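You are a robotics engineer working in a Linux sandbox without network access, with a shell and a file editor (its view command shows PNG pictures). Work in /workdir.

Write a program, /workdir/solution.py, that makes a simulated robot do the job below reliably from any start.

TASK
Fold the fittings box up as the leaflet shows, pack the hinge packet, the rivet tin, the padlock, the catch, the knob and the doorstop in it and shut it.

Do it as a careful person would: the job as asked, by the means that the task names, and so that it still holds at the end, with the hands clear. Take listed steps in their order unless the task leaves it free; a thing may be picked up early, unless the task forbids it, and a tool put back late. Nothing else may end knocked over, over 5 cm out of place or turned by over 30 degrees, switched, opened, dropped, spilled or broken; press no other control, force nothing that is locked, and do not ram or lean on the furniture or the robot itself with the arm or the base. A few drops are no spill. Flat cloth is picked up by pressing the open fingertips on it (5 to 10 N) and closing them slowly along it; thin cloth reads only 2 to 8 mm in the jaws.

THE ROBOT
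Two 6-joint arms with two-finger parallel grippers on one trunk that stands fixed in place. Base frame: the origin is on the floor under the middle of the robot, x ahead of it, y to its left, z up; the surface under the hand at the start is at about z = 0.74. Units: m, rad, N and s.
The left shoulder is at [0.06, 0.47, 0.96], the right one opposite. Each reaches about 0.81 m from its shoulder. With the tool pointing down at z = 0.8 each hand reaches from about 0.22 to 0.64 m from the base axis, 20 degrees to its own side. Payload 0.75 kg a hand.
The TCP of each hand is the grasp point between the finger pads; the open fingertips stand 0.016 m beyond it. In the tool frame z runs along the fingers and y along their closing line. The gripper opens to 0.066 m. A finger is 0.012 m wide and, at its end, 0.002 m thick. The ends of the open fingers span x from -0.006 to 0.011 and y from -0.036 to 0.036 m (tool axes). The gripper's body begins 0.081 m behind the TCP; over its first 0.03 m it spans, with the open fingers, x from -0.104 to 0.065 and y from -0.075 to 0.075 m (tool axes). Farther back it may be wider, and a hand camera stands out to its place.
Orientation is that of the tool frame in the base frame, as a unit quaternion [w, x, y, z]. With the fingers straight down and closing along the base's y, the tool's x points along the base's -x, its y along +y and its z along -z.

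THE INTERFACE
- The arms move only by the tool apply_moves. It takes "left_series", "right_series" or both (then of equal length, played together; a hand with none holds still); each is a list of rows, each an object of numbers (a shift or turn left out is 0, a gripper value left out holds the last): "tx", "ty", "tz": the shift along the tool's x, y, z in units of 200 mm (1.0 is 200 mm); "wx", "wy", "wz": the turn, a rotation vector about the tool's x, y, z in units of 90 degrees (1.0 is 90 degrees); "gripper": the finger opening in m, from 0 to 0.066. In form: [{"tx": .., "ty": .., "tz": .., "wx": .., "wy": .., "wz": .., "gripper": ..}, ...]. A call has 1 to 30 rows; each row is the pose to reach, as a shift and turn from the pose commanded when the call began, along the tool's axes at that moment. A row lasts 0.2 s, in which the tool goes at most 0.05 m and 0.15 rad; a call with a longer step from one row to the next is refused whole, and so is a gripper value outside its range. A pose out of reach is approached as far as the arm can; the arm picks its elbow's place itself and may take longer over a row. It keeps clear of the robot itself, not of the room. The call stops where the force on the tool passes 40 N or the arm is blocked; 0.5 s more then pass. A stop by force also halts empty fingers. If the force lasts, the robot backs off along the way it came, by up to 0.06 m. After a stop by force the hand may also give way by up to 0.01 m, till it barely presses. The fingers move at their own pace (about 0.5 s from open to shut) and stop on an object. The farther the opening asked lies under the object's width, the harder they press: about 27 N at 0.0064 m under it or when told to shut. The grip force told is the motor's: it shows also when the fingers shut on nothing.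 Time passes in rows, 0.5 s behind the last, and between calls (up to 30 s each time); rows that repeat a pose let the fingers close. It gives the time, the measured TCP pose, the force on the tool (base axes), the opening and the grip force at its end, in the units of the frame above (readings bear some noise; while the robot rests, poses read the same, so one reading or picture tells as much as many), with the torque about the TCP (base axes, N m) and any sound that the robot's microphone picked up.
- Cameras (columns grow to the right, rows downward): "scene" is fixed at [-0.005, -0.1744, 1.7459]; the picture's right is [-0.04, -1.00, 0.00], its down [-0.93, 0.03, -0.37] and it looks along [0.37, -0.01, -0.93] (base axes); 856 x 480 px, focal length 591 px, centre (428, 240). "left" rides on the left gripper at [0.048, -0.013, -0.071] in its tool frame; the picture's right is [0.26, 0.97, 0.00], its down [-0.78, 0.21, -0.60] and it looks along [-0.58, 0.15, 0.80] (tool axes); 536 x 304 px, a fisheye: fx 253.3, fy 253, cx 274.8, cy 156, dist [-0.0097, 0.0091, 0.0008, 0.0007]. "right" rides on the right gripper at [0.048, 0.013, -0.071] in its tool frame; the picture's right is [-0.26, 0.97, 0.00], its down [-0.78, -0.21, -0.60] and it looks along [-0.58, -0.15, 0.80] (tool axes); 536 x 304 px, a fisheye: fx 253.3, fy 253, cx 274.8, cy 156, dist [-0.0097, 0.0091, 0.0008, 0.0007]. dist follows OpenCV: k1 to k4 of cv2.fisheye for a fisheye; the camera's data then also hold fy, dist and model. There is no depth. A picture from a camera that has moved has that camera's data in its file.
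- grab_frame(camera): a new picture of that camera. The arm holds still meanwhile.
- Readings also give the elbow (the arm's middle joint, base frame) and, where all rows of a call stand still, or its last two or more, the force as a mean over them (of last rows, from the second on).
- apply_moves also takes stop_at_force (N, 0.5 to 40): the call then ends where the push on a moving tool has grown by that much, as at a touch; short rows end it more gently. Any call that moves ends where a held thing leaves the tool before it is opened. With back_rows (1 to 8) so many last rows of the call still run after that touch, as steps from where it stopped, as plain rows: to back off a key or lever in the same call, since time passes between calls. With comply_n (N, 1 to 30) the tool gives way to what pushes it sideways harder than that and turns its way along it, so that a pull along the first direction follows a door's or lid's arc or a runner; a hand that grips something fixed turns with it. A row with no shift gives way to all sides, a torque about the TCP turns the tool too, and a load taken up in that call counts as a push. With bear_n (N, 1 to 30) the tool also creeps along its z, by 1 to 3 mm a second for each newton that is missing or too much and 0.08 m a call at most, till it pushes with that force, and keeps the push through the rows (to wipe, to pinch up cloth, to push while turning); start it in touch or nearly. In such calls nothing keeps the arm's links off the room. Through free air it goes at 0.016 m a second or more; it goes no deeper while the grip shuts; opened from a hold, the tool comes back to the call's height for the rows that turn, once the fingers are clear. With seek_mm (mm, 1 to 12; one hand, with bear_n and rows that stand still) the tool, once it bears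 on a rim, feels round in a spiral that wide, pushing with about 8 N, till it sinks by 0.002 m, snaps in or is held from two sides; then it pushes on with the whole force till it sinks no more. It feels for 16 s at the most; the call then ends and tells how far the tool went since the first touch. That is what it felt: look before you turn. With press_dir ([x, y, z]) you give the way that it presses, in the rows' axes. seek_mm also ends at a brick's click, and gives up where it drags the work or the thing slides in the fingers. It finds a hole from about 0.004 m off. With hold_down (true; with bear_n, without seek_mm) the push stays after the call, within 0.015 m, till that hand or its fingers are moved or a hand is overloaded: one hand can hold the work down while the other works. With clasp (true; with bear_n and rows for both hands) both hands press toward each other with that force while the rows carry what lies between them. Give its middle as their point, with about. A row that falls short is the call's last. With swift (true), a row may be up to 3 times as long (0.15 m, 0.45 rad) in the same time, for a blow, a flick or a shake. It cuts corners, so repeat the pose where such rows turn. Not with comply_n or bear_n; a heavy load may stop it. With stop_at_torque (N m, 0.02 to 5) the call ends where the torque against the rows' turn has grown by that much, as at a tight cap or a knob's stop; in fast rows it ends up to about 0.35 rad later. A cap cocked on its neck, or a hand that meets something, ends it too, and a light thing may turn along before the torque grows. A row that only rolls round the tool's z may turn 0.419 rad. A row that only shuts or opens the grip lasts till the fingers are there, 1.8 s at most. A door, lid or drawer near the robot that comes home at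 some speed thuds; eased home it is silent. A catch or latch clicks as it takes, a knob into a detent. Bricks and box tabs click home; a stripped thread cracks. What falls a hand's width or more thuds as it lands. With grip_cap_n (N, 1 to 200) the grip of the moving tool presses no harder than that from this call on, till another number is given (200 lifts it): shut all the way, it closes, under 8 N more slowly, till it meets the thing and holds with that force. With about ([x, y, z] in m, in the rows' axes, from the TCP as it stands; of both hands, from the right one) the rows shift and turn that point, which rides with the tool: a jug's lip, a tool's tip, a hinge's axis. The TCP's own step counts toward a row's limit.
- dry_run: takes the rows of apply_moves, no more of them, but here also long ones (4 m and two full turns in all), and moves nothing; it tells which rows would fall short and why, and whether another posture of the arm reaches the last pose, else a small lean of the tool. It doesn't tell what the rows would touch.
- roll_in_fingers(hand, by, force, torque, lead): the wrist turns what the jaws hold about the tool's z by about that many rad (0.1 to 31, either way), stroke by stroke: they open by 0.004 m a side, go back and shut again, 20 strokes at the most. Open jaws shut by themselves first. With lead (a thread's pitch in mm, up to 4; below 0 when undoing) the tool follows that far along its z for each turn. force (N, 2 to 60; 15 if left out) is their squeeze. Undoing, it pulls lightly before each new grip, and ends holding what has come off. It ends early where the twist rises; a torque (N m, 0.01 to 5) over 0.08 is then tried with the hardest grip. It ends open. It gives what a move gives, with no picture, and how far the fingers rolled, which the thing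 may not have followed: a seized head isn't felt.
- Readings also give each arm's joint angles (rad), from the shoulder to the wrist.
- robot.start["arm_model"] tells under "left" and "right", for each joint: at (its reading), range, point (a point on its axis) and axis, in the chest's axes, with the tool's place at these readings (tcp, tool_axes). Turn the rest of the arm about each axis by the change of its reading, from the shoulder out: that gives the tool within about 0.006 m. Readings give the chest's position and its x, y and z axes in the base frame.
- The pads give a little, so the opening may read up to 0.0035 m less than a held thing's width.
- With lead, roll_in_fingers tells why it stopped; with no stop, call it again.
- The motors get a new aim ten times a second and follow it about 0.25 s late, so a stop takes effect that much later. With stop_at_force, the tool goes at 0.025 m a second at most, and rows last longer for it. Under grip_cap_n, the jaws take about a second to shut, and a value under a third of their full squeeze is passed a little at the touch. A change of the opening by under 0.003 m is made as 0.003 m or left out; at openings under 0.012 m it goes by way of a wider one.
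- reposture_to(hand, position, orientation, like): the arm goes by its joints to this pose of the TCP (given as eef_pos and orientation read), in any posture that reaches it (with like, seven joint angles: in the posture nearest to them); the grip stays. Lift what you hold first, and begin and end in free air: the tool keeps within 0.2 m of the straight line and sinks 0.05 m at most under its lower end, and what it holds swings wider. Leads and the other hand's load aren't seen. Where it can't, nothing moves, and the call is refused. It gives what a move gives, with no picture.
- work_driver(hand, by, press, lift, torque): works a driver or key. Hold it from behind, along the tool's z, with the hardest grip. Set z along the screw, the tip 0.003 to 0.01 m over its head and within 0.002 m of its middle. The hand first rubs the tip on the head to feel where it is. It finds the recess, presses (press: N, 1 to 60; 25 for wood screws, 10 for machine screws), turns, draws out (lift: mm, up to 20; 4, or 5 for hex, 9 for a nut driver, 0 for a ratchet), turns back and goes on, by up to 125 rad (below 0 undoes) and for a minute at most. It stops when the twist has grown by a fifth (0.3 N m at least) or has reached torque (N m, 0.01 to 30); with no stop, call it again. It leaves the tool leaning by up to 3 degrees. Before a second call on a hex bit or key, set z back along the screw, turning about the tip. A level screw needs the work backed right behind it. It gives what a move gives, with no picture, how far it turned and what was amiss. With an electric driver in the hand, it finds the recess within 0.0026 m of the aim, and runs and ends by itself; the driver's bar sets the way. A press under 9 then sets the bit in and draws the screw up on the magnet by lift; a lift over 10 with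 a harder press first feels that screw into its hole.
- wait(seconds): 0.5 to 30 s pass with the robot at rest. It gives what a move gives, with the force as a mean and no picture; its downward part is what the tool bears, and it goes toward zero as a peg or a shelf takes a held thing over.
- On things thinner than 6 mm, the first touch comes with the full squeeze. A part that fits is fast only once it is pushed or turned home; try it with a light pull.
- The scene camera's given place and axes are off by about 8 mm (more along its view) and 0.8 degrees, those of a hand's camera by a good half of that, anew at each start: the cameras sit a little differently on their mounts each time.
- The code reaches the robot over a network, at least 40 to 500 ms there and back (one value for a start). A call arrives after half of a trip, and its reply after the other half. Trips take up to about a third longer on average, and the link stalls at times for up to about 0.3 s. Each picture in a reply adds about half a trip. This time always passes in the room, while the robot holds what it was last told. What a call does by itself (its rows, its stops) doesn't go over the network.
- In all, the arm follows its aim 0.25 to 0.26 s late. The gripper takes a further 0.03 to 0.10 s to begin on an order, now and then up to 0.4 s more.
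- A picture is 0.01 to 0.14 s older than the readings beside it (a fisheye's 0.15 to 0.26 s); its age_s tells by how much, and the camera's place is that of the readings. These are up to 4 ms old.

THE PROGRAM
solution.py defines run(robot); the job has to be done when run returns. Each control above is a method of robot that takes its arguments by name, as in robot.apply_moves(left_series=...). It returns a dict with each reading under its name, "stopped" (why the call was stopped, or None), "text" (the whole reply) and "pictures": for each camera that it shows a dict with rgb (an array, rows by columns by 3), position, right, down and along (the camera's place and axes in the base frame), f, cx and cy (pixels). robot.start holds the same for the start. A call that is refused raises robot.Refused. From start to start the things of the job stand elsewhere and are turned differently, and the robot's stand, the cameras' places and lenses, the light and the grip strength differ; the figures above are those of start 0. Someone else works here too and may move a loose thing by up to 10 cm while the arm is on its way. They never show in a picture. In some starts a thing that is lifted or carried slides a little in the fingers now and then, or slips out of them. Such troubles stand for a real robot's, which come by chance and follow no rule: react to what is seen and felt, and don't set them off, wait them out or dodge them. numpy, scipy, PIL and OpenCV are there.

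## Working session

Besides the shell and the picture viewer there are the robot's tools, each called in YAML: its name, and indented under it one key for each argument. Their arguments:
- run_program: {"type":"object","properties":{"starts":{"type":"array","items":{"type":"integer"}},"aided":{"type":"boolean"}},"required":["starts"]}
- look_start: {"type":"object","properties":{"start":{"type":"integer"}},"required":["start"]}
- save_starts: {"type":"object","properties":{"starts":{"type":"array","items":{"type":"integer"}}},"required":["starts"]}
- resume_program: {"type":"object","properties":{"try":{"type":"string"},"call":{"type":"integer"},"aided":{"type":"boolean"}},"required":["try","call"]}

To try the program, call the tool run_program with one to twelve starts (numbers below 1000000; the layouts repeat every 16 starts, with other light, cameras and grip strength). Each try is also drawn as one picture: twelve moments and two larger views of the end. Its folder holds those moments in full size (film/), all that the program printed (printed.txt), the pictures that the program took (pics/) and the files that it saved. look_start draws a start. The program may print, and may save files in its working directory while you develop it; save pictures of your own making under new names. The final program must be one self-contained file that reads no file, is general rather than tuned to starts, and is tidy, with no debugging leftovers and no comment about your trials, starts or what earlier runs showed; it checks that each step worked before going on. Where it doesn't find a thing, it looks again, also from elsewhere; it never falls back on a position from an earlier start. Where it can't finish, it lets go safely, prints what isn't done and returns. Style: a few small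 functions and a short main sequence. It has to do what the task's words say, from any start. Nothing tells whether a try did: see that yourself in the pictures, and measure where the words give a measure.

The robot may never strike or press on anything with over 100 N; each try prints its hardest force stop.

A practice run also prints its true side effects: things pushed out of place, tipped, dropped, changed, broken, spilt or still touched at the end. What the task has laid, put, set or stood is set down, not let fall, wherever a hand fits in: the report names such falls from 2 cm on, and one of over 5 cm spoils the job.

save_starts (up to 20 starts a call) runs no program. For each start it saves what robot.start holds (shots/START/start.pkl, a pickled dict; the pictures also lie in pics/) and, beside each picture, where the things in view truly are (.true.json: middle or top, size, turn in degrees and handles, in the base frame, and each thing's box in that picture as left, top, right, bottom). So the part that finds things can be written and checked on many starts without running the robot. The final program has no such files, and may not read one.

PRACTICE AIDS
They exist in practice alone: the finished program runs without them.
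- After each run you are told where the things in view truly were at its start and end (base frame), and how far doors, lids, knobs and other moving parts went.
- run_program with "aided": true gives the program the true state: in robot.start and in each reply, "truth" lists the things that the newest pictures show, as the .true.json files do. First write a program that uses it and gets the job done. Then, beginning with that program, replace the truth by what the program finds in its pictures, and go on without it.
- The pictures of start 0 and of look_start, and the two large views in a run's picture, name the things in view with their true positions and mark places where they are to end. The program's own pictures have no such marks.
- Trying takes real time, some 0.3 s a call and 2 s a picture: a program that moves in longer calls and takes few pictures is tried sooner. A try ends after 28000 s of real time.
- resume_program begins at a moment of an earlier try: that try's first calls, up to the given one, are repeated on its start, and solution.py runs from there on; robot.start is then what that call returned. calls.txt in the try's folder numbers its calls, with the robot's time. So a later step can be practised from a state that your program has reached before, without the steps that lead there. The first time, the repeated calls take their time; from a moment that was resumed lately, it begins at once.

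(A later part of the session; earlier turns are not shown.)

```bash
cd /workdir && cat src/i_*.py
```

```text
# ---------------------------------------------------------------- holding and dragging the box

class Hold(namedtuple('Hold', 'spot azimuth lean width push', defaults=(90, 45, 40, (0, 0, -15)))):
    """How a hand presses on the box. At azimuth 90 its fingers lean toward the other arm."""

    def goal(self, box, arm):
        return at(box, self.spot, tool(-self.azimuth * arm.side, self.lean), self.width)


ON_BASE = Hold((0, -5, 3))
BEHIND_BASE = Hold((0, -55, 3), width=OPEN)
ON_LID = {u: Hold((u, -178, 3)) for u in (-30, 30)}
BY_LID_HINGE = Hold((0, -163, 3))
ON_FRONT_WALL = Hold((0, 69, 55), push=(0, -3, -15))


def let_go(job, *arms):
    """Takes the hands off the box."""
    arms = [arm for arm in arms or job.arms if arm.holding]
    if arms:
        paths = [[arm.goal.eased(), arm.goal.raised(25)] for arm in arms]
        job.move(arms[0], *paths[0], also=paths[1] if paths[1:] else ())
    for arm in arms:
        arm.holding = None


def press(job, arm, how):
    """Sets a hand's fingertips on the box."""
    job.travel(arm, how.goal(job.box, arm).raised(35))
    job.look(arm)
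    goal = how.goal(job.box, arm)
    job.move(arm, goal.raised(6))
    job.settle(arm, 3)
    job.move(arm, goal, goal.pushing(job.box.axes @ how.push), step=3)
    arm.holding = how


def hold(job, arm, how):
    """Holds the box down with one hand."""
    if arm.holding != how:
        let_go(job)
        press(job, arm, how)


def light_hold(job, arm, spots, place):
    """The hold on one of some spots that has the most reach and room both where the box is and at another place."""
    def spare(how, box):
        q, ease = arm.solve(how.goal(box, arm))
        balls, card = arm.balls(q, how.width), box.surface()
        distances = cKDTree(np.vstack([job.solids, card[card[:, 2] > BENCH + 6]])).query(balls[:, :3])[0]
        return min(ease, (distances - balls[:, 3]).min(), headroom(balls)[balls[:, 3] > 30].min(), 30)

    holds = [Hold((*spot, 3), azimuth, lean, 50, (0, 0, -8)) for spot in spots for azimuth in (90, 60) for lean in (15, 30, 45)]
    return max(holds, key=lambda how: min(spare(how, job.box), spare(how, Box(*place, job.box.angles))))


def drag(job, place):
    """Slides the box over the bench to a place, with both hands pressed lightly on it."""
    def miss():
        return norm((job.box.place - place) * (1.2, 0.8, 3))

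    def path(arm):
        start = arm.goal
        goals = [Goal(stage.point(job.box.local(start.tip)), stage.axes @ job.box.axes.T @ start.axes, *start[2:])
                 for stage in (Box(*p) for p in np.linspace(job.box.place, place, 5))]
        return [goal.pushing(3.6 * unit(goals[-1].tip - start.tip)) for goal in goals]

    def finish(arm):
        end = arm.goal
        return [end._replace(tip=end.tip + (end.tip - arm.tip) * (1, 1, 0)), end.eased()]

    for tolerance in (10, 10, 13, 16):
        if miss() < tolerance:
            return
        let_go(job)
        front = [(0, 105), (-50, 155)] if job.box.angle('front') < 5 else [(0, 10), (0, -30)]
        for arm, spots in zip(job.arms, (front, [(0, -200), (-30, -230), (30, -230)])):
            press(job, arm, light_hold(job, arm, spots, place))
        job.move(job.left, *path(job.left), also=path(job.right), step=12, turn=0.05)
        dbg(state='dragged')
        job.move(job.left, *finish(job.left), also=finish(job.right))
        job.box = Box(*place, job.box.angles)
        let_go(job)
        job.look(*job.arms, shift=12)
    if miss() > 20:
        raise Failed('the box does not slide into place')


# ---------------------------------------------------------------- folding

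def spring(length, angle, lever):
    """The force with which a hinge of some length resists being bent."""
    return 1.08 * length * np.radians(max(min(angle, 21), 0.45 * angle)) / lever


class Crease:
    """A panel that lies flat, and the poses in which one fingertip bends it up from behind its free edge."""

    def __init__(self, name, point, reach, length, azimuth, lean, scoop=7):
        self.name, self.point, self.reach, self.length, self.scoop = name, vec(*point, SKIN), reach, length, scoop
        self.axis, self.upright = vec(*PANELS[name].axis, 0), tool(azimuth, lean)
        self.outward = np.cross(UP, self.axis)
        self.finger = np.sign(self.upright[:, 1] @ self.outward)

    def axes(self, tilt):
        return rotation(-self.axis * np.radians(tilt)) @ self.upright

    def turned(self, angle):
        return rotation(self.axis * np.radians(angle))

    def goal(self, box, angle, beyond=0, depth=0, behind=1.5, inward=0, lift=0):
        """The finger at the panel's edge, or beyond it, or some depth down its back, pushing inward and lifting."""
        tilt, turn = np.interp(angle, (50, 100), (self.scoop, 25)), self.turned(angle)
        p = self.point + turn @ (self.outward * (self.reach + beyond) - UP * behind)
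        p -= depth * self.turned(max(angle, 94 - tilt)) @ self.outward
        return at(box, vec(*p[:2], max(p[2], 0)), self.axes(tilt), OPEN - 36 * ramp(angle, 95, 135), self.finger,
                  turn @ (UP * lift - self.outward * inward))


SIDES = Crease('far side', (96.4, 15), 51.4, 141, -90, 30), Crease('near side', (-96.4, 15), 51.4, 141, -90, 12, 12)
WINGS = Crease('far wing', (92.3, -205), 43.2, 126, 90, 30), Crease('near wing', (-92.3, -205), 43.2, 126, 90, 12, 12)
FRONT = Crease('front', (0, 74.1), 105.9, 195, 0, 8, 18)
FLAP = Crease('flap', (0, -263.3), 42.8, 175, 0, 8, 12)


def pry(job, arm, crease, force):
    """Presses a fingertip against a flat panel's edge and lifts the panel by it, so that it stays off the bench."""
    def goal(angle, **options):
        return crease.goal(job.box, angle, **options)

    def braced(angle):
        return held.pushing(job.box.axes @ crease.outward * 0.5 * force * np.cos(np.radians(angle)))

    held, angles = job.other(arm).goal, (10, 20, 30, 38)
    job.travel(arm, goal(0, beyond=5).raised(25))
    job.move(arm, goal(0, beyond=5).raised(7))
    job.settle(arm, 1)
    job.look(arm)
    job.box.angles[crease.name] = 1
    job.move(arm, goal(0, beyond=4).raised(3), goal(0, beyond=4, lift=-5), step=2)
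    job.move(arm, goal(0, inward=force, lift=-3), goal(0, inward=force, lift=-1), also=[braced(0)], step=2)
    job.move(arm, *(goal(a, behind=1, inward=force * (1 - a / 100), lift=spring(crease.length, a, crease.reach) + 1)
                    for a in angles), also=[braced(a) for a in angles], step=30, hold=5)
    dbg(state='pried')
    job.move(arm, goal(38), goal(38, beyond=15), also=[held])
    job.look(arm, scan={crease.name: range(1, 32, 6)})


def bend(job, arm, crease, end, dwell):
    """Bends a raised panel over to an angle and keeps it there a while, so that the card takes a set."""
    def pushed(a):
        lift = spring(crease.length, a, crease.reach - 14) * (1 - 0.4 * ramp(a, 90, 150)) + 6 * ramp(a, 150, 172)
        return crease.goal(job.box, a, depth=14, inward=150 / crease.reach * ramp(a, 80, 40), lift=lift)

    start = job.box.angle(crease.name)
    job.travel(arm, crease.goal(job.box, max(start - 12, 30), beyond=15))
    job.move(arm, crease.goal(job.box, max(start - 12, min(start, 30)), beyond=6, depth=14), step=15)
    job.settle(arm, 2)
    job.move(arm, *map(pushed, np.linspace(start, end, int((end - start) / 10) + 2)), step=15)
    job.wait(dwell)
    dbg(state='bent')
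    arm.bias, rest = np.zeros(6), 0.58 * end
    job.move(arm, *(crease.goal(job.box, a, depth=14) for a in np.linspace(end, rest - 18, 8)))
    job.move(arm, arm.goal.raised(35))
    ears = {name: (-5,) for name, panel in PANELS.items() if panel.parent == crease.name and 'ear' in name}
    job.look(*job.arms, scan={crease.name: (start, *rest + np.arange(-28, 15, 7)), **ears})


def fold(job, arm, how, crease, end, dwell, least, force=10):
    """Creases a panel, while the other hand holds the box, until it stands at some least angle by itself."""
    hold(job, job.other(arm), how)
    for _ in range(8):
        if job.box.angle(crease.name) >= least:
            return
        if crease.reach * np.radians(job.box.angle(crease.name)) < 7:
            pry(job, arm, crease, force)
        else:
            bend(job, arm, crease, end, dwell)
            end, dwell = min(end + 1.3 * max(least + 4 - job.box.angle(crease.name), 0), 172), dwell + 1
    raise Failed(f'the {crease.name} does not stay up')


def ear_goal(box, name, angle, width=12, above=0, off=1.5, force=0):
    """The narrowly open fingers astride an ear's end, one of them against its outer face."""
    su, sv = (1 if 'far' in name else -1), (1 if 'front' in name else -1)
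    p, axes = box.on(name, (su * (118.4 + above), sv * 119.7, -off), {name: angle})
    down, along, normal = -su * axes[:, 0], axes[:, 1], axes[:, 2]
    if su > 0:  # on the far side the hand leans away from the leaflet
        out = vec(0.7, -0.7 * sv, 0)
        down = unit(down + 0.22 * (out @ along) * along + 0.18 * max(out @ normal, 0) * normal)
    x = unit(sv * (along - down * (along @ down)))
    return Goal(box.point(p + normal * width / 2), box.axes @ vec(x, np.cross(down, x), down).T, width,
                box.axes @ normal * force)


def fold_ear(job, arm, how, name, end, least):
    """Swings an ear of a standing side wall in, until it stays at some least angle."""
    def goal(*arguments, **options):
        return ear_goal(job.box, name, *arguments, **options)

    hold(job, job.other(arm), how)
    for _ in range(3):
        start = job.box.angle(name)
        if start >= least:
            return
        job.travel(arm, goal(start, 30, above=45, off=15))
        job.settle(arm, 2)
        job.look(arm)
        job.box.angles[name] = start = job.box.angle(name) or 1
        job.move(arm, goal(start, 30, off=15), goal(start, off=5))
        job.move(arm, *(goal(a, force=spring(60, a, 48)) for a in np.linspace(start, end, int((end - start) / 7.5) + 1)),
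                 step=15, turn=0.14)
        job.wait(6)
        dbg(state='bent')
        arm.bias, rest = np.zeros(6), 0.58 * end
        job.move(arm, *map(goal, np.linspace(end, rest, 6)), goal(rest, 24, off=12), goal(rest, 24, above=60, off=12),
                 turn=0.14)
        job.look(*job.arms, scan={name: (start, *rest + np.arange(-28, 15, 7))})
        end += 5
    if job.box.angle(name) < least - 10:
        raise Failed(f'the {name} does not stay in')


def prefold_wall(job):
    """Takes the half raised front wall between the fingers and turns them, which bends its two upper hinges."""
    def goal(front, tilt, width=8, reach=48, off=2):
        p, _ = job.box.on('front', (0, 74.1 + reach, off), {'front': front})
        return at(job.box, p, FRONT.axes(tilt), width, -FRONT.finger)

    arm, front = job.left, job.box.angle('front')
    hold(job, job.right, BEHIND_BASE)
    job.travel(arm, goal(front, 90 - front, 30, 125, 15))
    job.move(arm, goal(front, 90 - front, 30, off=15), goal(front, 90 - front, off=4))
    job.move(arm, *(goal(front + (20 - front) * t, 90 - front + (front - 123) * t) for t in np.linspace(0.2, 1, 5)))
    job.settle(arm, 2)
    job.wait(6)
    dbg(state='bent')
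    arm.bias = np.zeros(6)
    job.move(arm, goal(30, -10), goal(40, 0), goal(40, 0, 30, off=10))
    job.move(arm, arm.goal.raised(80))
    job.look(*job.arms, scan={'front': (35, 49), 'top': (50,), 'inner': (3, 18, 33)})


def roll_wall(job):
    """Rolls the inner wall over the ears and down inside the front wall, then pinches and presses the two together."""
    def goal(front, roll, reach=38, off=0, astride=False):
        angles = {'front': front, 'top': min(roll, 90), 'inner': max(roll - 90, 0)}
        p, axes = job.box.on('inner', (0, 131.9 + reach, -SKIN - off), angles)
        tilt = 20 * ramp(roll, 160, 110)
        width = (77 + 33 / np.tan(np.radians(front)) - p[1]) / np.cos(np.radians(tilt)) if astride else OPEN
        return at(job.box, (*p[:2], max(p[2], 20)), FRONT.axes(tilt), min(width, OPEN), -FRONT.finger, 2 * axes[:, 2])

    def pinch(z, width, v=71, finger=0, push=(0, 0, 0)):
        return at(job.box, (0, v, z), FRONT.axes(0), width, finger, push)

    arm, front, roll = job.left, job.box.angle('front'), job.box.angle('top') + job.box.angle('inner')
    hold(job, job.right, BEHIND_BASE)
    job.travel(arm, goal(front, roll, 40, 20).raised(20))
    job.move(arm, goal(front, roll, 40, 20))
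    job.move(arm, *(goal(front + (70 - front) * t, roll + (85 - roll) * t, 40) for t in np.linspace(0, 1, 5)), step=15)
    dbg(state='85')
    job.move(arm, goal(72, 100), goal(75, 112), step=10)
    job.move(arm, *(goal(front, 112, astride=True) for front in (75, 82, 90)), step=5)
    dbg(state='112')
    job.move(arm, *(goal(90, roll, astride=True) for roll in (120, 135, 150)), step=10)
    dbg(state='150')
    if norm(arm.tip - arm.goal.tip) < 20:
        let_go(job)
        job.move(arm, pinch(10, 34, 76, FRONT.finger), step=5)
        dbg(state='low')
        job.move(arm, *(pinch(10, width, 76, FRONT.finger) for width in range(30, 9, -4)), pinch(10, 0), hold=5)
        dbg(state='pinched')
        job.grip(arm, 16, 3)
        job.move(arm, pinch(26, 16), step=6)
        job.grip(arm, 0, 6)
        job.grip(arm, 0, grip_cap_n=8)
        job.move(arm, pinch(16, 0, push=(0, 0, -8)), hold=2, step=2)
        dbg(state='slid')
        job.move(arm, pinch(16, 30), hold=3, grip_cap_n=200)
    job.move(arm, arm.goal.raised(90))
    job.look(*job.arms, scan={'front': (35, 55, 75, 90), 'top': (50, 70, 90), 'inner': (10, 45, 85)})


def press_wall(job, u):
    """Presses on the top of the double wall, so that its tabs click into their slots."""
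    def goal(z, force=0):
        return at(job.box, (u, 68, z), tool(-90, 15), 20, push=(0, 0, -force))

    job.travel(job.left, goal(75))
    job.look(job.left)
    job.move(job.left, goal(60))
    job.settle(job.left)
    job.move(job.left, goal(53), goal(53, 16), hold=2, step=3)
    job.move(job.left, goal(53), goal(80))
```

```bash
cd /workdir && cat src/j_*.py src/k_*.py dev/tail.py dev/build.py dev/m1.py dev/m2.py
```

```text
# ---------------------------------------------------------------- the lid

def lid_goal(box, back, lid=0, reach=118, off=0, force=0):
    """The fingertips on the lid's outer face at some reach from its hinge; under a low lid, the fingers at its edge."""
    angles, axes = {'back': back, 'lid': lid}, tool(90, 45)
    p, panel = box.on('lid', (0, -125 - reach, -SKIN - off), angles)
    if back < 45:
        p = np.maximum(box.on('lid', (0, -264.8, -SKIN), angles)[0] + axes @ (5 + off, 0, 140 - reach), (-99, -999, 8))
    else:
        p -= 4.5 * axes[:, 0] * np.clip(8 * axes[:, 0] @ panel[:, 2], -1, 1)
    return Goal(box.point(p), box.axes @ axes, 40, box.axes @ panel[:, 2] * force)


def slope(box):
    return box.angle('back') + 0.73 * box.angle('lid')


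def lift_lid(job):
    """Lifts the lid by its flap, so that it stays far enough off the bench for the fingers to get under it."""
    def goal(back, lid, flap, width, reach=22):
        p, _ = job.box.on('flap', (0, -263.3 - reach, 0), {'back': back, 'lid': lid, 'flap': flap})
        return at(job.box, p, FLAP.axes(90 - back - lid - flap), width)

    def now():
        return [job.box.angle(name) for name in ('back', 'lid', 'flap')]

    arm = job.right
    hold(job, job.left, ON_FRONT_WALL)
    job.travel(arm, goal(*now(), 35, 60))
    job.settle(arm, 2)
    job.look(arm)
    job.move(arm, goal(*now(), 35))
    job.grip(arm, 0)
    job.move(arm, *(goal(*angles, 0) for angles in np.linspace(now(), (55, 12, 50), 7)), step=20)
    job.wait(4)
    dbg(state='lifted')
    job.move(arm, goal(25, 5, 60, 0))
    job.grip(arm, 35, 3)
    job.move(arm, goal(25, 5, 60, 35, 70))
    job.look(*job.arms, scan={'back': range(0, 37, 6), 'lid': (1,)})


def raise_lid(job):
    """Gets the right hand's fingers under the lid and pushes the back wall upright."""
    for _ in range(2):
        if slope(job.box) < 14:
            lift_lid(job)
    hold(job, job.left, ON_FRONT_WALL)
    job.travel(job.right, lid_goal(job.box, slope(job.box), reach=160))
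    job.settle(job.right, 2)
    job.look(job.right)
    job.move(job.right, lid_goal(job.box, slope(job.box)), step=8)
    job.move(job.right, *(lid_goal(job.box, a, force=0.7) for a in np.linspace(slope(job.box), 92, 12)), step=20)
    dbg(state='raised')


def crease_back(job):
    """Stands the back wall up and keeps it there a while. It then leans back far enough for the packing."""
    raise_lid(job)
    job.wait(4)
    job.move(job.right, *(lid_goal(job.box, a) for a in (80, 65, 50, 40)), lid_goal(job.box, 33, reach=170), step=20)
    job.look(*job.arms, scan={'back': range(21, 58, 6), 'lid': (1,)})
    let_go(job)
    if slope(job.box) < 26:
        raise Failed('the back wall does not stay up')


def tuck_flap(job):
    """Tips the raised lid over, then backs the box with one hand while the other guides the flap in behind the wall."""
    def goal(lid, flap, reach=26, off=0, force=0, down=0):
        p, axes = job.box.on('flap', (0, -263.3 - reach, -SKIN - off), {'back': 90, 'lid': lid, 'flap': flap})
        return at(job.box, p, FRONT.axes(45), 31, FRONT.finger, axes[:, 2] * force - UP * down)

    def behind(v, z=39, force=0):
        return at(job.box, (0, v, z), tool(90, 45), push=(0, force, 0))

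    left, right = job.arms
    job.move(right, *(lid_goal(job.box, 90, a, force=1.5) for a in (10, 20, 30, 40, 50, 62)), step=15)
    right.holding = True
    let_go(job, left)
    job.move(left, at(job.box, (0, 125, 100), tool(-90, 45), 40))
    job.settle(right, 2)
    job.look(left, scan={'back': (90,), 'lid': (54, 62, 70), 'flap': (50, 65)})
    lid, flap = job.box.angle('lid'), job.box.angle('flap')
    job.travel(left, goal(lid, flap, 60, 30))
    job.move(left, goal(lid, flap, off=12))
    job.settle(left, 2)
    job.look(left)
    lid, flap = job.box.angle('lid'), job.box.angle('flap')
    job.move(left, goal(lid + 2, flap + 3, force=1), step=5)
    job.move(right, lid_goal(job.box, 90, lid, off=15), behind(-100, 70), behind(-95))
    job.move(right, behind(-82, force=2), step=5)
    job.settle(right, 2)
    dbg(state='backed')
    job.move(left, *(goal(64, a, force=1 + 3 * ramp(a, 60, 100)) for a in np.linspace(flap + 10, 118, 5)), step=8)
    dbg(state='118')
    job.move(left, goal(70, 118, force=4, down=1.5), goal(78, 116, force=4, down=1.5), step=6)
    dbg(state='78')
    job.move(left, at(job.box, (0, 75, 60), FRONT.axes(45), 31, FRONT.finger), step=5)
    job.move(left, at(job.box, (0, 120, 110), FRONT.axes(45), 31), also=[behind(-82)], step=10)
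    job.look(left, scan={'lid': range(36, 91, 9), 'flap': (70, 95)})


def press_lid(job):
    """Presses the lid home near its front edge."""
    def goal(z, force=0):
        return at(job.box, (0, 52, z), FRONT.axes(20), 0, push=(0, 0, -force))

    job.move(job.left, goal(110))
    job.move(job.left, goal(54, 4), goal(54, 12), step=8)
    job.wait(6)
    dbg(state='home')
    job.move(job.left, goal(90), at(job.box, (0, 130, 120), FRONT.axes(20), 40),
             also=[at(job.box, (0, -130, 60), tool(90, 45))], step=10)
    job.right.holding = None
    job.wait(5)
    job.look(*job.arms, scan={'lid': range(44, 99, 8), 'flap': (85,)})
# ---------------------------------------------------------------- the job

def stations(job):
    """Where the box is to lie for the side walls, the front wall, the lid's panels and the back wall."""
    edge = MAP[job.room.bench & (abs(MAP[..., 1]) < 10)][:, 0].min()
    return vec((np.clip(edge + 162, 400, 422), 75, 0), (390, 40, 0), (np.clip(edge + 150, 392, 410), 95, 0), (385, 10, 0))


def get_ready(job):
    calibrate(job, [(-60, 10, 0), (-20, 40, 90), (-130, 40, -90), (-30, 40, -90)])


def make_room(job):
    clear_way(job, stations(job))
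    drag(job, stations(job)[0])
    calibrate(job, [(30, 40, -90), (0, 10, 0), (-100, 15, -45), (-80, 40, 90)])


def fold_sides(job):
    drag(job, stations(job)[0])
    for crease in SIDES:
        fold(job, job.left, ON_BASE, crease, 151, 6, 79)


def fold_front_ears(job):
    drag(job, stations(job)[1])
    for name in ('near front ear', 'far front ear'):
        fold_ear(job, job.left, BEHIND_BASE, name, 133, 64)


def fold_front(job):
    drag(job, stations(job)[1])
    fold(job, job.left, BEHIND_BASE, FRONT, 97, 6, 38, force=5.5)
    if job.box.angle('top') < 30:
        prefold_wall(job)


def lock_front(job):
    clicks = job.clicks
    roll_wall(job)
    if job.box.angle('top') + job.box.angle('inner') < 150:
        raise Failed('the inner wall does not go down')
    for u in (0, 50, -50):
        if job.clicks < clicks + 2:
            press_wall(job, u)
    dbg(state=f'clicks {job.clicks - clicks}')
    if job.clicks < clicks + 2:
        raise Failed('the tabs do not click')
    job.locked = True
    job.box.angles.update(dict.fromkeys(WALLS, 90))


def fold_lid_panels(job):
    drag(job, stations(job)[2])
    for crease, u in zip(WINGS, (-30, 30)):
        fold(job, job.right, ON_LID[u], crease, 172, 1.5, 88)
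    fold(job, job.right, BY_LID_HINGE, FLAP, 112, 3, 52)


def fold_back_ears(job):
    drag(job, stations(job)[3])
    for name in ('near back ear', 'far back ear'):
        fold_ear(job, job.right, ON_FRONT_WALL, name, 146, 78)


def pack_all(job):
    survey(job)
    for name in FITTINGS:
        pack(job, name)


def shut(job):
    raise_lid(job)
    tuck_flap(job)
    if job.box.angle('lid') < 68:
        raise Failed('the flap has not gone in')
    press_lid(job)
    if job.box.angle('lid') < 85:
        raise Failed('the lid does not stay shut')


STEPS = {'finding the box': get_ready, 'making room': make_room, 'the side walls': fold_sides,
         'the front ears': fold_front_ears, 'the front wall': fold_front, 'locking the front wall': lock_front,
         'the wings and the flap': fold_lid_panels, 'the back ears': fold_back_ears, 'the back wall': crease_back,
         'packing': pack_all, 'shutting the lid': shut}


def withdraw(job):
    """Lets go of the box and takes both hands out of the way."""
    for arm in job.arms:
        arm.holding = None
        arm.rest()
        if arm.tip[2] < BENCH + 120:
            job.grip(arm, min(arm.width + 15, OPEN))
            job.move(arm, arm.goal.backed(40), arm.goal.backed(40).raised(30), step=15)
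    job.park()


def attempt(job, step, tries=4):
    """Does a step; after a failure it lets go, looks at everything anew and tries again."""
    for k in range(tries):
        try:
            if k:
                withdraw(job)
                survey(job, upset=True)
            step(job)
            return True
        except Failed as trouble:
            print('Trouble:', trouble)
            dbg(failed=trouble)
    return False


def run(robot):
    job, left = Job(robot), list(STEPS)
    while left and attempt(job, STEPS[left[0]]):
        left.pop(0)
    attempt(job, withdraw)
    print('Not done: ' + ', '.join(left) if left else 'The box is folded, packed and shut.')
import pickle,glob,time,os,sys
np.set_printoptions(suppress=True,linewidth=200,precision=1)
TRUE={'front':'front wall','top':'wall top','inner':'inner wall','back':'back wall','lid':'lid','flap':'lid flap','far side':'left side','near side':'right side','far front ear':'left front ear','near front ear':'right front ear','far back ear':'left back ear','near back ear':'right back ear','far wing':'left lid wing','near wing':'right lid wing'}
def say(*a):
    with open('log.txt','a') as f: print(*a,file=f)
class D: truth={}; n=0; job=None; log=[]; pics=0; quiet=False
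def tbox():
    t=D.truth.get('fittings box')
    return t and Box(t['centre'][0]*1000,t['centre'][1]*1000,t['yaw']%360-180,{k:D.truth[n]['now'] for k,n in TRUE.items() if n in D.truth})
def tplace(k):
    t=D.truth.get(k)
    if not t: return None
    c=np.array(t['centre'])*1000; c[2]=BENCH
    if k=='padlock': c=c-12*yawed(t['yaw'])[:,0]
    return vec(*c,t['yaw'])
def take(r):
    for t in r.get('truth',[]): D.truth[t['name'].replace('fittings box ','')]=t
_call=Rig.call
def call(self,control,**a):
    if D.job is not self: D.job=self; take(self.robot.start)
    try: r=_call(self,control,**a)
    except Failed as e: D.n+=1; raise
    D.n+=1; take(r)
    for h in('left','right'):
        F=r.get(h+'_wrist_force')
        if F is not None and norm(F)>30 and control=='apply_moves': say('   force',D.n,h,np.round(F),sys._getframe(3).f_code.co_name)
    for l in r['text'].split('\n'):
        if l and not l.startswith(('left_','right_','chest','time_s','left joints','right joints','taken','stops so far')): say('   !!',D.n,l[:200])
    return r
Rig.call=call
_view=Job.view
def view(self,arm=None):
    v=_view(self,arm); v.n=D.n
    D.log.append(dict(n=D.n,cam=arm.name if arm else 'scene',position=v.position,axes=v.axes,free=np.packbits(v.free),box=(self.box.place.copy(),dict(self.box.angles)),truth=dict(D.truth),places=dict(self.places),errors=self.errors.copy(),
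        arms={a.name:dict(q=a.joints,reading=a.reading,tip=a.tip,axes=a.axes,position=a.position,width=a.width) for a in self.arms},caller=sys._getframe(2).f_code.co_name))
    return v
Job.view=view
def save(): pickle.dump(D.log,open('views.pkl','wb'))
SHORT={'front':'F','top':'T','inner':'I','back':'B','lid':'L','flap':'P','far side':'fs','near side':'ns','far front ear':'ffe','near front ear':'nfe','far back ear':'fbe','near back ear':'nbe','far wing':'fw','near wing':'nw'}
def hands(j):
    t=tbox() or j.box
    return ' '.join(f"{a.name[0]}{np.round(t.local(a.tip)).astype(int)}e{np.round((a.tip-a.goal.tip)@t.axes).astype(int)}w{a.width:.0f}" for a in j.arms if norm(a.goal.tip-a.park.tip)>60)
def dbg(**k):
    j=D.job; T=f"{D.n} t{j.reply['time_s']:.0f}"
    for key,v in k.items():
        t=tbox()
        if key=='route':
            if v[2]>3: say('   route',D.n+1,v[0],v[1],round(v[2]),v[3])
        elif key=='sight': say(T,'sight',v[0] and v[0].name,f'{v[2].share:.2f}',v[2].cameras[0][:3],np.degrees(v[2].cameras[0][3:]))
        elif key=='misfit': D.misfit=v
        elif key=='found': pass
        elif key=='look':
            arms,hinge,f=v; b=f.box; D.log[-1]['fit']=(b.place.copy(),dict(b.angles))
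            for l in D.log[-max(len(arms),1):]: l['fit']=(b.place.copy(),dict(b.angles)); l['hinge']=hinge; l['group']=D.n
            names=[n for n in SHORT if (hinge and n in hinge) or (t and abs(b.angle(n)-t.angle(n))>5)]
            say(T,'look',''.join(a.name[0] for a in arms) or 'S',sys._getframe(2).f_code.co_name,f'{f.share:.2f}',np.round(b.place).astype(int),b.place-t.place if t else '',*[f"{SHORT[n]}={b.angle(n):.0f}/{t.angle(n) if t else 0:.0f}" for n in names])
        elif key=='item':
            p=tplace(v[0]); e=v[1]-p if p is not None and v[1] is not None else None
            if e is not None: tn=FITTINGS[v[0]].turns; e[3]=(e[3]+tn/2)%tn-tn/2 if tn else 0
            if sys._getframe(1).f_code.co_name!='survey' or v[2]<0.55 or (e is not None and norm(e[:2])>15): say(T,'item',v[0],None if v[1] is None else np.round(v[1]).astype(int),f'{v[2]:.2f}',e)
        elif key=='plan':
            c=v[2]; say(T,'plan',v[0],f'{v[1]:.1f}',c and (c.arm.name,np.round(c.take.axes[:,2],2).tolist(),np.round(c.place).astype(int).tolist()))
        elif key=='state':
            if D.aided:
                j.view(); t=tbox()
            say(T,'state',v,*([np.round(t.place).astype(int)]+[f'{SHORT[n]}={a:.0f}' for n,a in t.angles.items() if abs(a)>3 and not(j.locked and n in WALLS and abs(a-90)<4)] if t else []),hands(j))
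        elif key=='failed':
            import traceback
            say(T,'FAILED',v,[f'{f.name}:{f.lineno}' for f in traceback.extract_tb(v.__traceback__)[1:]],hands(j))
        else: say(T,key,v)
def checkpoint(job,k):
    r,rep=job.robot,job.reply; job.robot=None; job.reply={a:b for a,b in rep.items() if a!='pictures'}
    pickle.dump((job,D.n,D.truth),open(f'ck{k}.pkl','wb')); job.robot,job.reply=r,rep
    say(f"==== step {k} call {D.n} t{rep['time_s']:.0f} cpu{time.process_time():.0f}",time.strftime('%H:%M'),list(STEPS)[k] if k<len(STEPS) else 'end')
def devrun(robot,first=0,last=99,origin=None,tries=4,states=True):
    D.aided='truth' in robot.start and states
    if origin:
        job,D.n,D.truth=pickle.load(open(glob.glob(f'/workdir/runs/{origin}*')[0]+f'/ck{first}.pkl','rb')); job.robot=robot
    else: job=Job(robot)
    D.job=job; take(robot.start)
    try:
        for k in range(first,min(last+1,len(STEPS))):
            checkpoint(job,k)
            if not attempt(job,list(STEPS.values())[k],tries): print('stopped in step',k); return job
        checkpoint(job,k+1)
        if k+1==len(STEPS): attempt(job,withdraw); print('done')
    finally: save()
    return job
import glob,sys,re
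src=''.join(open(f).read().rstrip('\n')+'\n\n\n' for f in sorted(glob.glob('/workdir/src/[a-z]_*.py'))).rstrip('\n')+'\n'
if sys.argv[1:]==['final']:
    open('/workdir/solution.py','w').write(''.join(l for l in src.splitlines(True) if 'dbg(' not in l))
else:
    open('/workdir/dev/built.py','w').write(src+'\n'+open('/workdir/dev/tail.py').read())
    open('/workdir/solution.py','w').write("import sys; sys.path.insert(0,'/workdir/dev')\nimport built\nfrom built import *\n"+open(sys.argv[1]).read())
def run(robot): devrun(robot,0,99,tries=2)
def corner(arm,crease,box):
    c=vec(-4.5*np.clip(8*arm.axes[2,0],-1,1),crease.finger*arm.width/2,0); p=box.local(arm.tip+arm.axes@c)-crease.point
    return vec(p@crease.outward-crease.reach,p@crease.axis,p[2]+SKIN)
def trial(job,arm,crease,force=10,tilt=7,down=5,rows=1,lean=None,extra=0.2,top=19,pre=0):
    c=deepcopy(crease); c.axes=lambda t: Crease.axes(c,tilt)
    if lean is not None: c.upright=tool(np.degrees(np.arctan2(crease.upright[1,2],crease.upright[0,2])),lean)
    held=job.other(arm).goal
    def braced(a): return held.pushing(job.box.axes@c.outward*0.5*force*np.cos(np.radians(a)))
    job.travel(arm,c.goal(job.box,0,beyond=5).raised(8)); job.settle(arm,1); job.look(arm); box=job.box; t0=tbox()
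    job.move(arm,c.goal(box,0,beyond=4).raised(3),c.goal(box,0,beyond=4,lift=-down),step=2); p0=corner(arm,c,box)
    job.move(arm,c.goal(box,0,inward=force,lift=-down),also=[braced(0)],step=2); p1=corner(arm,c,box)
    if pre: job.move(arm,c.goal(box,0,inward=force,lift=0)); p1=corner(arm,c,box)
    A=np.linspace(0,top,rows+1)[1:]
    job.move(arm,*(c.goal(box,a,behind=1,inward=force,lift=spring(c.length,a,c.reach)+force*extra) for a in A),also=[braced(a) for a in A],step=30,hold=3); p2=corner(arm,c,box)
    job.view(arm); t=tbox(); a=t.angle(c.name)
    z=t.on({'front':'inner'}.get(c.name,c.name),(*(c.point+c.outward*c.reach)[:2],-SKIN),{})[0][2]
    say('TRIAL',c.name,dict(force=force,tilt=tilt,down=down,rows=rows,lean=lean,extra=extra,pre=pre),p0,p1,p2,f'angle {a:.1f} slip {p2[2]-p0[2]-z:.1f}',t.place-t0.place)
    job.move(arm,c.goal(box,top),c.goal(box,top,beyond=15),also=[held])
def run(robot):
    job=devrun(robot,0,0)
    try:
        clear_way(job,stations(job)[:1]); drag(job,stations(job)[0])
        V=[{},dict(force=6),dict(tilt=0),dict(tilt=20),dict(rows=5),dict(extra=0),dict(force=6,tilt=20,extra=0),dict(pre=1),dict(force=14),dict(lean=0)]
        for c,how,f in((SIDES[0],ON_BASE,None),(SIDES[1],ON_BASE,None),(FRONT,BEHIND_BASE,0.55)):
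            drag(job,stations(job)[0]); hold(job,job.right,how)
            for v in V:
                v=dict(v)
                if f: v['force']=v.get('force',10)*f
                if 'lean' in v and c is SIDES[0]: v['lean']=40
                try: trial(job,job.left,c,**v)
                except Failed as e: say('F',e); withdraw(job); hold(job,job.right,how)
    finally: save()
```

```bash
cd /workdir && python3 dev/build.py dev/m1.py && python3 -c "import solution" && nproc && cat dev/views.py
```

```text
2
from lib import *
def load(run):
    d=glob.glob(f'/workdir/runs/{run}*')[0]; L=pickle.load(open(d+'/views.pkl','rb'))
    fs={int(f.split('/')[-1].split('_')[0]):f for f in glob.glob(d+'/pics/*.png')}
    fs=[f for n,f in sorted(fs.items()) if n]
    for l,f in zip(L,fs[-len(L):]): l['f']=f; assert l['cam'] in f,(l['n'],f)
    return L
def getview(l):
    v=View(loadpic(l['f'])); v.position,v.axes=l['position'],l['axes']; v.free=np.unpackbits(l['free'])[:v.free.size].reshape(v.free.shape); return v
def tbox(l):
    T=l['truth']; t=T['fittings box']
    return Box(t['centre'][0]*1000,t['centre'][1]*1000,t['yaw']%360-180,{k:T[n]['now'] for k,n in TRUE.items() if n in T})
def tplace(l,k):
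    t=l['truth'].get(k)
    if not t: return None
    c=np.array(t['centre'])*1000; c[2]=BENCH
    if k=='padlock': c=c-12*yawed(t['yaw'])[:,0]
    return vec(*c,t['yaw'])
if __name__=='__main__':
    L=load(sys.argv[1]); sel=sys.argv[2] if len(sys.argv)>2 else ':'
    L=eval(f'L[{sel}]') if ':' in sel else [l for l in L if l['n'] in eval(f'[{sel}]')]
    T=[]
    for l in L:
        v=getview(l); b=l.get('fit'); im=overlay(v,Box(*b[0],b[1]) if b and len(sys.argv)<5 else None,mask=False)
        if l['cam']=='scene': im=im[90:394,130:666].copy()
        T.append(label(im,f"{l['n']} {l['cam']} {l['caller']}"))
    sheet(T,int(sys.argv[3]) if len(sys.argv)>3 else 3)
```

run_program:
  starts: [0,3,5,8]
  aided: true

```text
start 0: the program ran to its end; ended at 218 s after 77 calls; force stops 0; side effects: none; picture: runs/064_start0/film.png
truly, at the start (base frame, m): fittings box middle [0.391, -0.166, 0.741], turned 159.0 degrees; hinge packet middle [0.306, -0.532, 0.75], turned 62.0 degrees; fittings box inside top [0.391, -0.168, 0.743], turned 159.0 degrees; rivet tin middle [0.555, -0.358, 0.75], turned -12.0 degrees; padlock middle [0.395, -0.462, 0.748], turned -167.0 degrees; catch middle [0.298, 0.192, 0.748], turned 112.0 degrees; knob middle [0.391, 0.18, 0.752], turned -83.0 degrees; doorstop middle [0.576, 0.173, 0.751], turned 49.0 degrees; fittings box right front ear middle [0.313, -0.029, 0.741], turned to -0.0 degrees (shut 90.0, open 0.0); fittings box left lid wing middle [0.425, -0.39, 0.741], turned to 0.0 degrees (shut 90.0, open 0.0); fittings box left back ear middle [0.47, -0.302, 0.741], turned to 0.0 degrees (shut 90.0, open 0.0); fittings box right side middle [0.277, -0.123, 0.741], turned to 0.0 degrees (shut 90.0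, open 0.0); fittings box lid middle [0.322, -0.348, 0.741], turned to -0.0 degrees (shut 90.0, open 0.0); fittings box back wall middle [0.356, -0.259, 0.741], turned to -0.0 degrees (shut 90.0, open 0.0); fittings box front wall middle [0.427, -0.073, 0.741], turned to -0.0 degrees (shut 90.0, open 0.0); fittings box wall top middle [0.437, -0.046, 0.741], turned to -0.0 degrees (shut 90.0, open 0.0)
truly, at the end (base frame, m): fittings box middle [0.391, -0.166, 0.741], turned 159.0 degrees; hinge packet middle [0.306, -0.532, 0.75], turned 62.0 degrees; fittings box inside top [0.391, -0.168, 0.743], turned 159.0 degrees; rivet tin middle [0.555, -0.358, 0.75], turned -12.0 degrees; padlock middle [0.395, -0.462, 0.748], turned -167.0 degrees; catch middle [0.298, 0.192, 0.748], turned 112.0 degrees; knob middle [0.391, 0.18, 0.752], turned -83.0 degrees; doorstop middle [0.576, 0.173, 0.751], turned 49.0 degrees; fittings box lid flap middle [0.29, -0.432, 0.741], turned to 0.0 degrees (shut 90.0, open 0.0); fittings box left lid wing middle [0.425, -0.39, 0.741], turned to 0.0 degrees (shut 90.0, open 0.0); fittings box lid middle [0.322, -0.348, 0.741], turned to -0.0 degrees (shut 90.0, open 0.0); fittings box right lid wing middle [0.217, -0.311, 0.741], turned to 0.0 degrees (shut 90.0, open 0.0); electrode cap middle [0.351, 0.545, 0.752], turned -90.0 degrees; fittings box back wall middle [0.356, -0.259, 0.741], turned to -0.0 degrees (shut 90.0, open 0.0); fittings box left back ear middle [0.47, -0.302, 0.741], turned to 0.0 degrees (shut 90.0, open 0.0); fittings box right back ear middle [0.242, -0.216, 0.741], turned to 0.0 degrees (shut 90.0, open 0.0)
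truly, parts that move: fittings box right front ear turns from 90 (shut) to 0 (open) degrees: -0 at the start, -0 to -0 on the way, -0 at the end; fittings box left lid wing turns from 90 (shut) to 0 (open) degrees: 0 at the start, 0 to 0 on the way, 0 at the end; fittings box left back ear turns from 90 (shut) to 0 (open) degrees: 0 at the start, 0 to 0 on the way, 0 at the end; fittings box right side turns from 90 (shut) to 0 (open) degrees: 0 at the start, 0 to 0 on the way, 0 at the end; fittings box lid turns from 90 (shut) to 0 (open) degrees: -0 at the start, -0 to -0 on the way, -0 at the end; fittings box back wall turns from 90 (shut) to 0 (open) degrees: -0 at the start, -0 to -0 on the way, -0 at the end; fittings box front wall turns from 90 (shut) to 0 (open) degrees: -0 at the start, -0 to -0 on the way, -0 at the end; fittings box wall top turns from 90 (shut) to 0 (open) degrees: -0 at the start, -0 to -0 on the way, -0 at the end
Trouble: the hinge packet was not found
Trouble: the hinge packet was not found
stopped in step 1

start 3: the program ran to its end; ended at 742 s after 413 calls; force stops 0; side effects: order box front is still touched; order box roll is still touched; order box inner is still touched; order box back is still touched; picture: runs/064_start3/film.png
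truly, at the start (base frame, m): fittings box middle [0.431, 0.046, 0.741], turned 175.0 degrees; hinge packet middle [0.342, -0.304, 0.75], turned -164.0 degrees; fittings box inside top [0.431, 0.045, 0.743], turned 175.0 degrees; rivet tin middle [0.45, -0.361, 0.75], turned 37.0 degrees; padlock middle [0.686, -0.288, 0.748], turned 63.0 degrees; catch middle [0.304, 0.286, 0.748], turned -53.0 degrees; knob middle [0.542, 0.375, 0.752], turned 35.0 degrees; doorstop middle [0.468, 0.294, 0.751], turned -63.0 degrees; fittings box right front ear middle [0.318, 0.157, 0.741], turned to -0.0 degrees (shut 90.0, open 0.0); fittings box inner wall middle [0.445, 0.203, 0.741], turned to -0.0 degrees (shut 90.0, open 0.0); fittings box wall top middle [0.442, 0.174, 0.741], turned to -0.0 degrees (shut 90.0, open 0.0); fittings box front wall middle [0.44, 0.146, 0.741], turned to -0.0 degrees (shut 90.0, open 0.0); fittings box right lid wing middle [0.302, -0.14, 0.741], turned to 0.0 degrees (shut 90.0, open 0.0); fittings box lid middle [0.413, -0.147, 0.741], turned to 0.0 degrees (shut 90.0, open 0.0); fittings box right back ear middle [0.3, -0.041, 0.741], turned to 0.0 degrees (shut 90.0, open 0.0); fittings box right side middle [0.309, 0.058, 0.741], turned to 0.0 degrees (shut 90.0, open 0.0)
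truly, at the end (base frame, m): fittings box middle [0.393, 0.052, 0.803], turned 179.0 degrees; hinge packet middle [0.559, -0.323, 0.75], turned -179.0 degrees; fittings box inside top [0.393, 0.05, 0.804], turned 179.0 degrees; rivet tin middle [0.45, -0.361, 0.75], turned 37.0 degrees; padlock middle [0.686, -0.288, 0.748], turned 63.0 degrees; catch middle [0.335, 0.36, 0.748], turned -45.0 degrees; knob middle [0.542, 0.375, 0.752], turned 35.0 degrees; doorstop middle [0.445, 0.346, 0.751], turned -64.0 degrees; fittings box inner wall middle [0.394, 0.106, 0.885], turned to 111.6 degrees (shut 90.0, open 0.0); fittings box front wall middle [0.394, 0.124, 0.86], turned to 52.3 degrees (shut 90.0, open 0.0); fittings box back wall middle [0.393, -0.038, 0.761], turned to 2.3 degrees (shut 90.0, open 0.0); fittings box wall top middle [0.394, 0.13, 0.889], turned to 6.4 degrees (shut 90.0, open 0.0); fittings box left front ear middle [0.462, 0.105, 0.859], turned to 85.8 degrees (shut 90.0, open 0.0); fittings box right front ear middle [0.326, 0.107, 0.858], turned to 86.1 degrees (shut 90.0, open 0.0); fittings box left back ear middle [0.49, -0.05, 0.784], turned to -0.2 degrees (shut 90.0, open 0.0); fittings box right back ear middle [0.286, -0.046, 0.783], turned to -18.1 degrees (shut 90.0, open 0.0)
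truly, parts that move: fittings box right front ear turns from 90 (shut) to 0 (open) degrees: -0 at the start, -38.5 to 136.5 on the way, 86.1 at the end; fittings box inner wall turns from 90 (shut) to 0 (open) degrees: -0 at the start, -0.1 to 113.4 on the way, 111.6 at the end; fittings box wall top turns from 90 (shut) to 0 (open) degrees: -0 at the start, -0.4 to 96.6 on the way, 6.4 at the end; fittings box front wall turns from 90 (shut) to 0 (open) degrees: -0 at the start, -0 to 91 on the way, 52.3 at the end; fittings box right lid wing turns from 90 (shut) to 0 (open) degrees: 0 at the start, 0 to 0.5 on the way, 0.4 at the end; fittings box lid turns from 90 (shut) to 0 (open) degrees: 0 at the start, -0.4 to 0.1 on the way, -0.2 at the end; fittings box right back ear turns from 90 (shut) to 0 (open) degrees: 0 at the start, -38.5 to 0.4 on the way, -18.1 at the end; fittings box right side turns from 90 (shut) to 0 (open) degrees: 0 at the start, 0 to 149.2 on the way, 91.2 at the end
Trouble: the near side does not stay up
Trouble: the inner wall does not go down
Trouble: the box is not where it was expected
stopped in step 5

start 5: the program ran to its end; ended at 646 s after 435 calls; force stops 0; side effects: order box is still touched; picture: runs/064_start5/film.png
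truly, at the start (base frame, m): fittings box middle [0.464, -0.002, 0.741], turned -176.0 degrees; hinge packet middle [0.381, -0.353, 0.75], turned -104.0 degrees; fittings box inside top [0.465, -0.004, 0.743], turned -176.0 degrees; rivet tin middle [0.305, -0.367, 0.75], turned -108.0 degrees; padlock middle [0.607, -0.329, 0.748], turned 4.0 degrees; catch middle [0.686, 0.251, 0.748], turned 113.0 degrees; knob middle [0.532, 0.274, 0.752], turned -39.0 degrees; doorstop middle [0.324, 0.209, 0.751], turned 148.0 degrees; water tube middle [0.363, 0.735, 0.783], turned -90.0 degrees; electrode cap middle [0.351, 0.645, 0.752], turned -90.0 degrees; flat hinge middle [0.331, 0.935, 0.759], turned -90.0 degrees; fittings box right lid wing middle [0.367, -0.207, 0.741], turned to 0.0 degrees (shut 90.0, open 0.0); fittings box right back ear middle [0.349, -0.11, 0.741], turned to 0.0 degrees (shut 90.0, open 0.0); fittings box right side middle [0.343, -0.011, 0.741], turned to 0.0 degrees (shut 90.0, open 0.0); fittings box lid middle [0.478, -0.196, 0.741], turned to 0.0 degrees (shut 90.0, open 0.0); fittings box back wall middle [0.471, -0.102, 0.741], turned to -0.0 degrees (shut 90.0, open 0.0)
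truly, at the end (base frame, m): fittings box middle [0.428, 0.079, 0.741], turned 179.0 degrees; hinge packet middle [0.476, -0.386, 0.75], turned -89.0 degrees; fittings box inside top [0.428, 0.077, 0.743], turned 179.0 degrees; rivet tin middle [0.305, -0.367, 0.75], turned -108.0 degrees; padlock middle [0.566, -0.387, 0.748], turned 0.0 degrees; catch middle [0.686, 0.251, 0.748], turned 113.0 degrees; knob middle [0.546, 0.324, 0.752], turned -35.0 degrees; fittings box right side middle [0.306, 0.081, 0.741], turned to 0.1 degrees (shut 90.0, open 0.0); fittings box back wall middle [0.426, -0.021, 0.742], turned to 0.1 degrees (shut 90.0, open 0.0); fittings box left side middle [0.526, 0.077, 0.767], turned to 86.0 degrees (shut 90.0, open 0.0); fittings box right front ear middle [0.308, 0.181, 0.742], turned to 0.7 degrees (shut 90.0, open 0.0); fittings box front wall middle [0.43, 0.178, 0.742], turned to 0.7 degrees (shut 90.0, open 0.0); fittings box right back ear middle [0.304, -0.018, 0.742], turned to 0.1 degrees (shut 90.0, open 0.0); fittings box left back ear middle [0.53, -0.022, 0.767], turned to -11.1 degrees (shut 90.0, open 0.0); fittings box wall top middle [0.431, 0.207, 0.742], turned to 0.2 degrees (shut 90.0, open 0.0); fittings box left front ear middle [0.534, 0.176, 0.767], turned to -11.1 degrees (shut 90.0, open 0.0)
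truly, parts that move: fittings box right lid wing turns from 90 (shut) to 0 (open) degrees: 0 at the start, 0 to 0.1 on the way, 0.1 at the end; fittings box right back ear turns from 90 (shut) to 0 (open) degrees: 0 at the start, 0 to 0.2 on the way, 0.1 at the end; fittings box right side turns from 90 (shut) to 0 (open) degrees: 0 at the start, 0 to 1.6 on the way, 0.1 at the end; fittings box lid turns from 90 (shut) to 0 (open) degrees: 0 at the start, -0.1 to 0.1 on the way, 0 at the end; fittings box back wall turns from 90 (shut) to 0 (open) degrees: -0 at the start, -0.1 to 0.2 on the way, 0.1 at the end; fittings box inner wall turns from 90 (shut) to 0 (open) degrees: -0 at the start, -0 to -0 on the way, -0 at the end; fittings box wall top turns from 90 (shut) to 0 (open) degrees: -0 at the start, -0 to 0.4 on the way, 0.2 at the end; fittings box front wall turns from 90 (shut) to 0 (open) degrees: -0 at the start, -0.1 to 0.7 on the way, 0.7 at the end
Trouble: the near side does not stay up
Trouble: the near side does not stay up
stopped in step 2

start 8: the program ran to its end; ended at 751 s after 411 calls; force stops 2, the hardest at 40 N; side effects: order box is still touched; order box inner is still touched; picture: runs/064_start8/film.png
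truly, at the start (base frame, m): fittings box middle [0.349, -0.024, 0.741], turned 153.0 degrees; hinge packet middle [0.308, -0.38, 0.75], turned 151.0 degrees; fittings box inside top [0.349, -0.025, 0.743], turned 153.0 degrees; rivet tin middle [0.501, -0.356, 0.75], turned 149.0 degrees; padlock middle [0.422, -0.358, 0.748], turned 8.0 degrees; catch middle [0.25, 0.198, 0.748], turned 0.0 degrees; knob middle [0.633, 0.281, 0.752], turned -103.0 degrees; doorstop middle [0.295, 0.284, 0.751], turned 34.0 degrees; fittings box front wall middle [0.395, 0.065, 0.741], turned to -0.0 degrees (shut 90.0, open 0.0); fittings box wall top middle [0.408, 0.091, 0.741], turned to -0.0 degrees (shut 90.0, open 0.0); fittings box right front ear middle [0.286, 0.121, 0.741], turned to -0.0 degrees (shut 90.0, open 0.0); fittings box inner wall middle [0.421, 0.116, 0.741], turned to -0.0 degrees (shut 90.0, open 0.0); fittings box right side middle [0.241, 0.032, 0.741], turned to 0.0 degrees (shut 90.0, open 0.0); fittings box left front ear middle [0.504, 0.01, 0.741], turned to -0.0 degrees (shut 90.0, open 0.0); fittings box lid middle [0.261, -0.197, 0.741], turned to -0.0 degrees (shut 90.0, open 0.0); fittings box back wall middle [0.304, -0.113, 0.741], turned to -0.0 degrees (shut 90.0, open 0.0)
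truly, at the end (base frame, m): fittings box middle [0.411, 0.032, 0.741], turned 174.0 degrees; hinge packet middle [0.265, -0.438, 0.75], turned 136.0 degrees; fittings box inside top [0.411, 0.03, 0.743], turned 174.0 degrees; rivet tin middle [0.501, -0.356, 0.75], turned 149.0 degrees; catch middle [0.3, 0.45, 0.748], turned 137.0 degrees; knob middle [0.633, 0.281, 0.752], turned -103.0 degrees; doorstop middle [0.471, 0.348, 0.751], turned 39.0 degrees; fittings box inner wall middle [0.418, 0.103, 0.793], turned to 1.1 degrees (shut 90.0, open 0.0); fittings box wall top middle [0.421, 0.13, 0.785], turned to 106.7 degrees (shut 90.0, open 0.0); fittings box back wall middle [0.401, -0.067, 0.742], turned to 0.1 degrees (shut 90.0, open 0.0); fittings box front wall middle [0.42, 0.12, 0.763], turned to 56.7 degrees (shut 90.0, open 0.0); fittings box left front ear middle [0.488, 0.087, 0.77], turned to 104.8 degrees (shut 90.0, open 0.0); fittings box right front ear middle [0.348, 0.103, 0.769], turned to 102.5 degrees (shut 90.0, open 0.0); fittings box left back ear middle [0.501, -0.077, 0.767], turned to -3.3 degrees (shut 90.0, open 0.0); fittings box right back ear middle [0.297, -0.056, 0.766], turned to -12.3 degrees (shut 90.0, open 0.0); fittings box right side middle [0.313, 0.042, 0.767], turned to 85.5 degrees (shut 90.0, open 0.0)
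truly, parts that move: fittings box front wall turns from 90 (shut) to 0 (open) degrees: -0 at the start, -0.1 to 90.9 on the way, 56.7 at the end; fittings box wall top turns from 90 (shut) to 0 (open) degrees: -0 at the start, -1.5 to 107.6 on the way, 106.7 at the end; fittings box right front ear turns from 90 (shut) to 0 (open) degrees: -0 at the start, -27.9 to 138.6 on the way, 102.5 at the end; fittings box inner wall turns from 90 (shut) to 0 (open) degrees: -0 at the start, -1.5 to 13.6 on the way, 1.1 at the end; fittings box right side turns from 90 (shut) to 0 (open) degrees: 0 at the start, 0 to 146.8 on the way, 85.5 at the end; fittings box left front ear turns from 90 (shut) to 0 (open) degrees: -0 at the start, -16.3 to 137.8 on the way, 104.8 at the end; fittings box lid turns from 90 (shut) to 0 (open) degrees: -0 at the start, -0.1 to -0 on the way, -0 at the end; fittings box back wall turns from 90 (shut) to 0 (open) degrees: -0 at the start, -0.1 to 0.2 on the way, 0.1 at the end
Trouble: the near side does not stay up
Trouble: stopped in row 7 (left hand): the force on the tool passed its limit at 40 N (the readings are from after the stop); the commanded pose is now the measured one
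Trouble: stopped in row 7 (left hand): the force on the tool passed its limit at 40 N (the readings are from after the stop); the commanded pose is now the measured one
stopped in step 5
```

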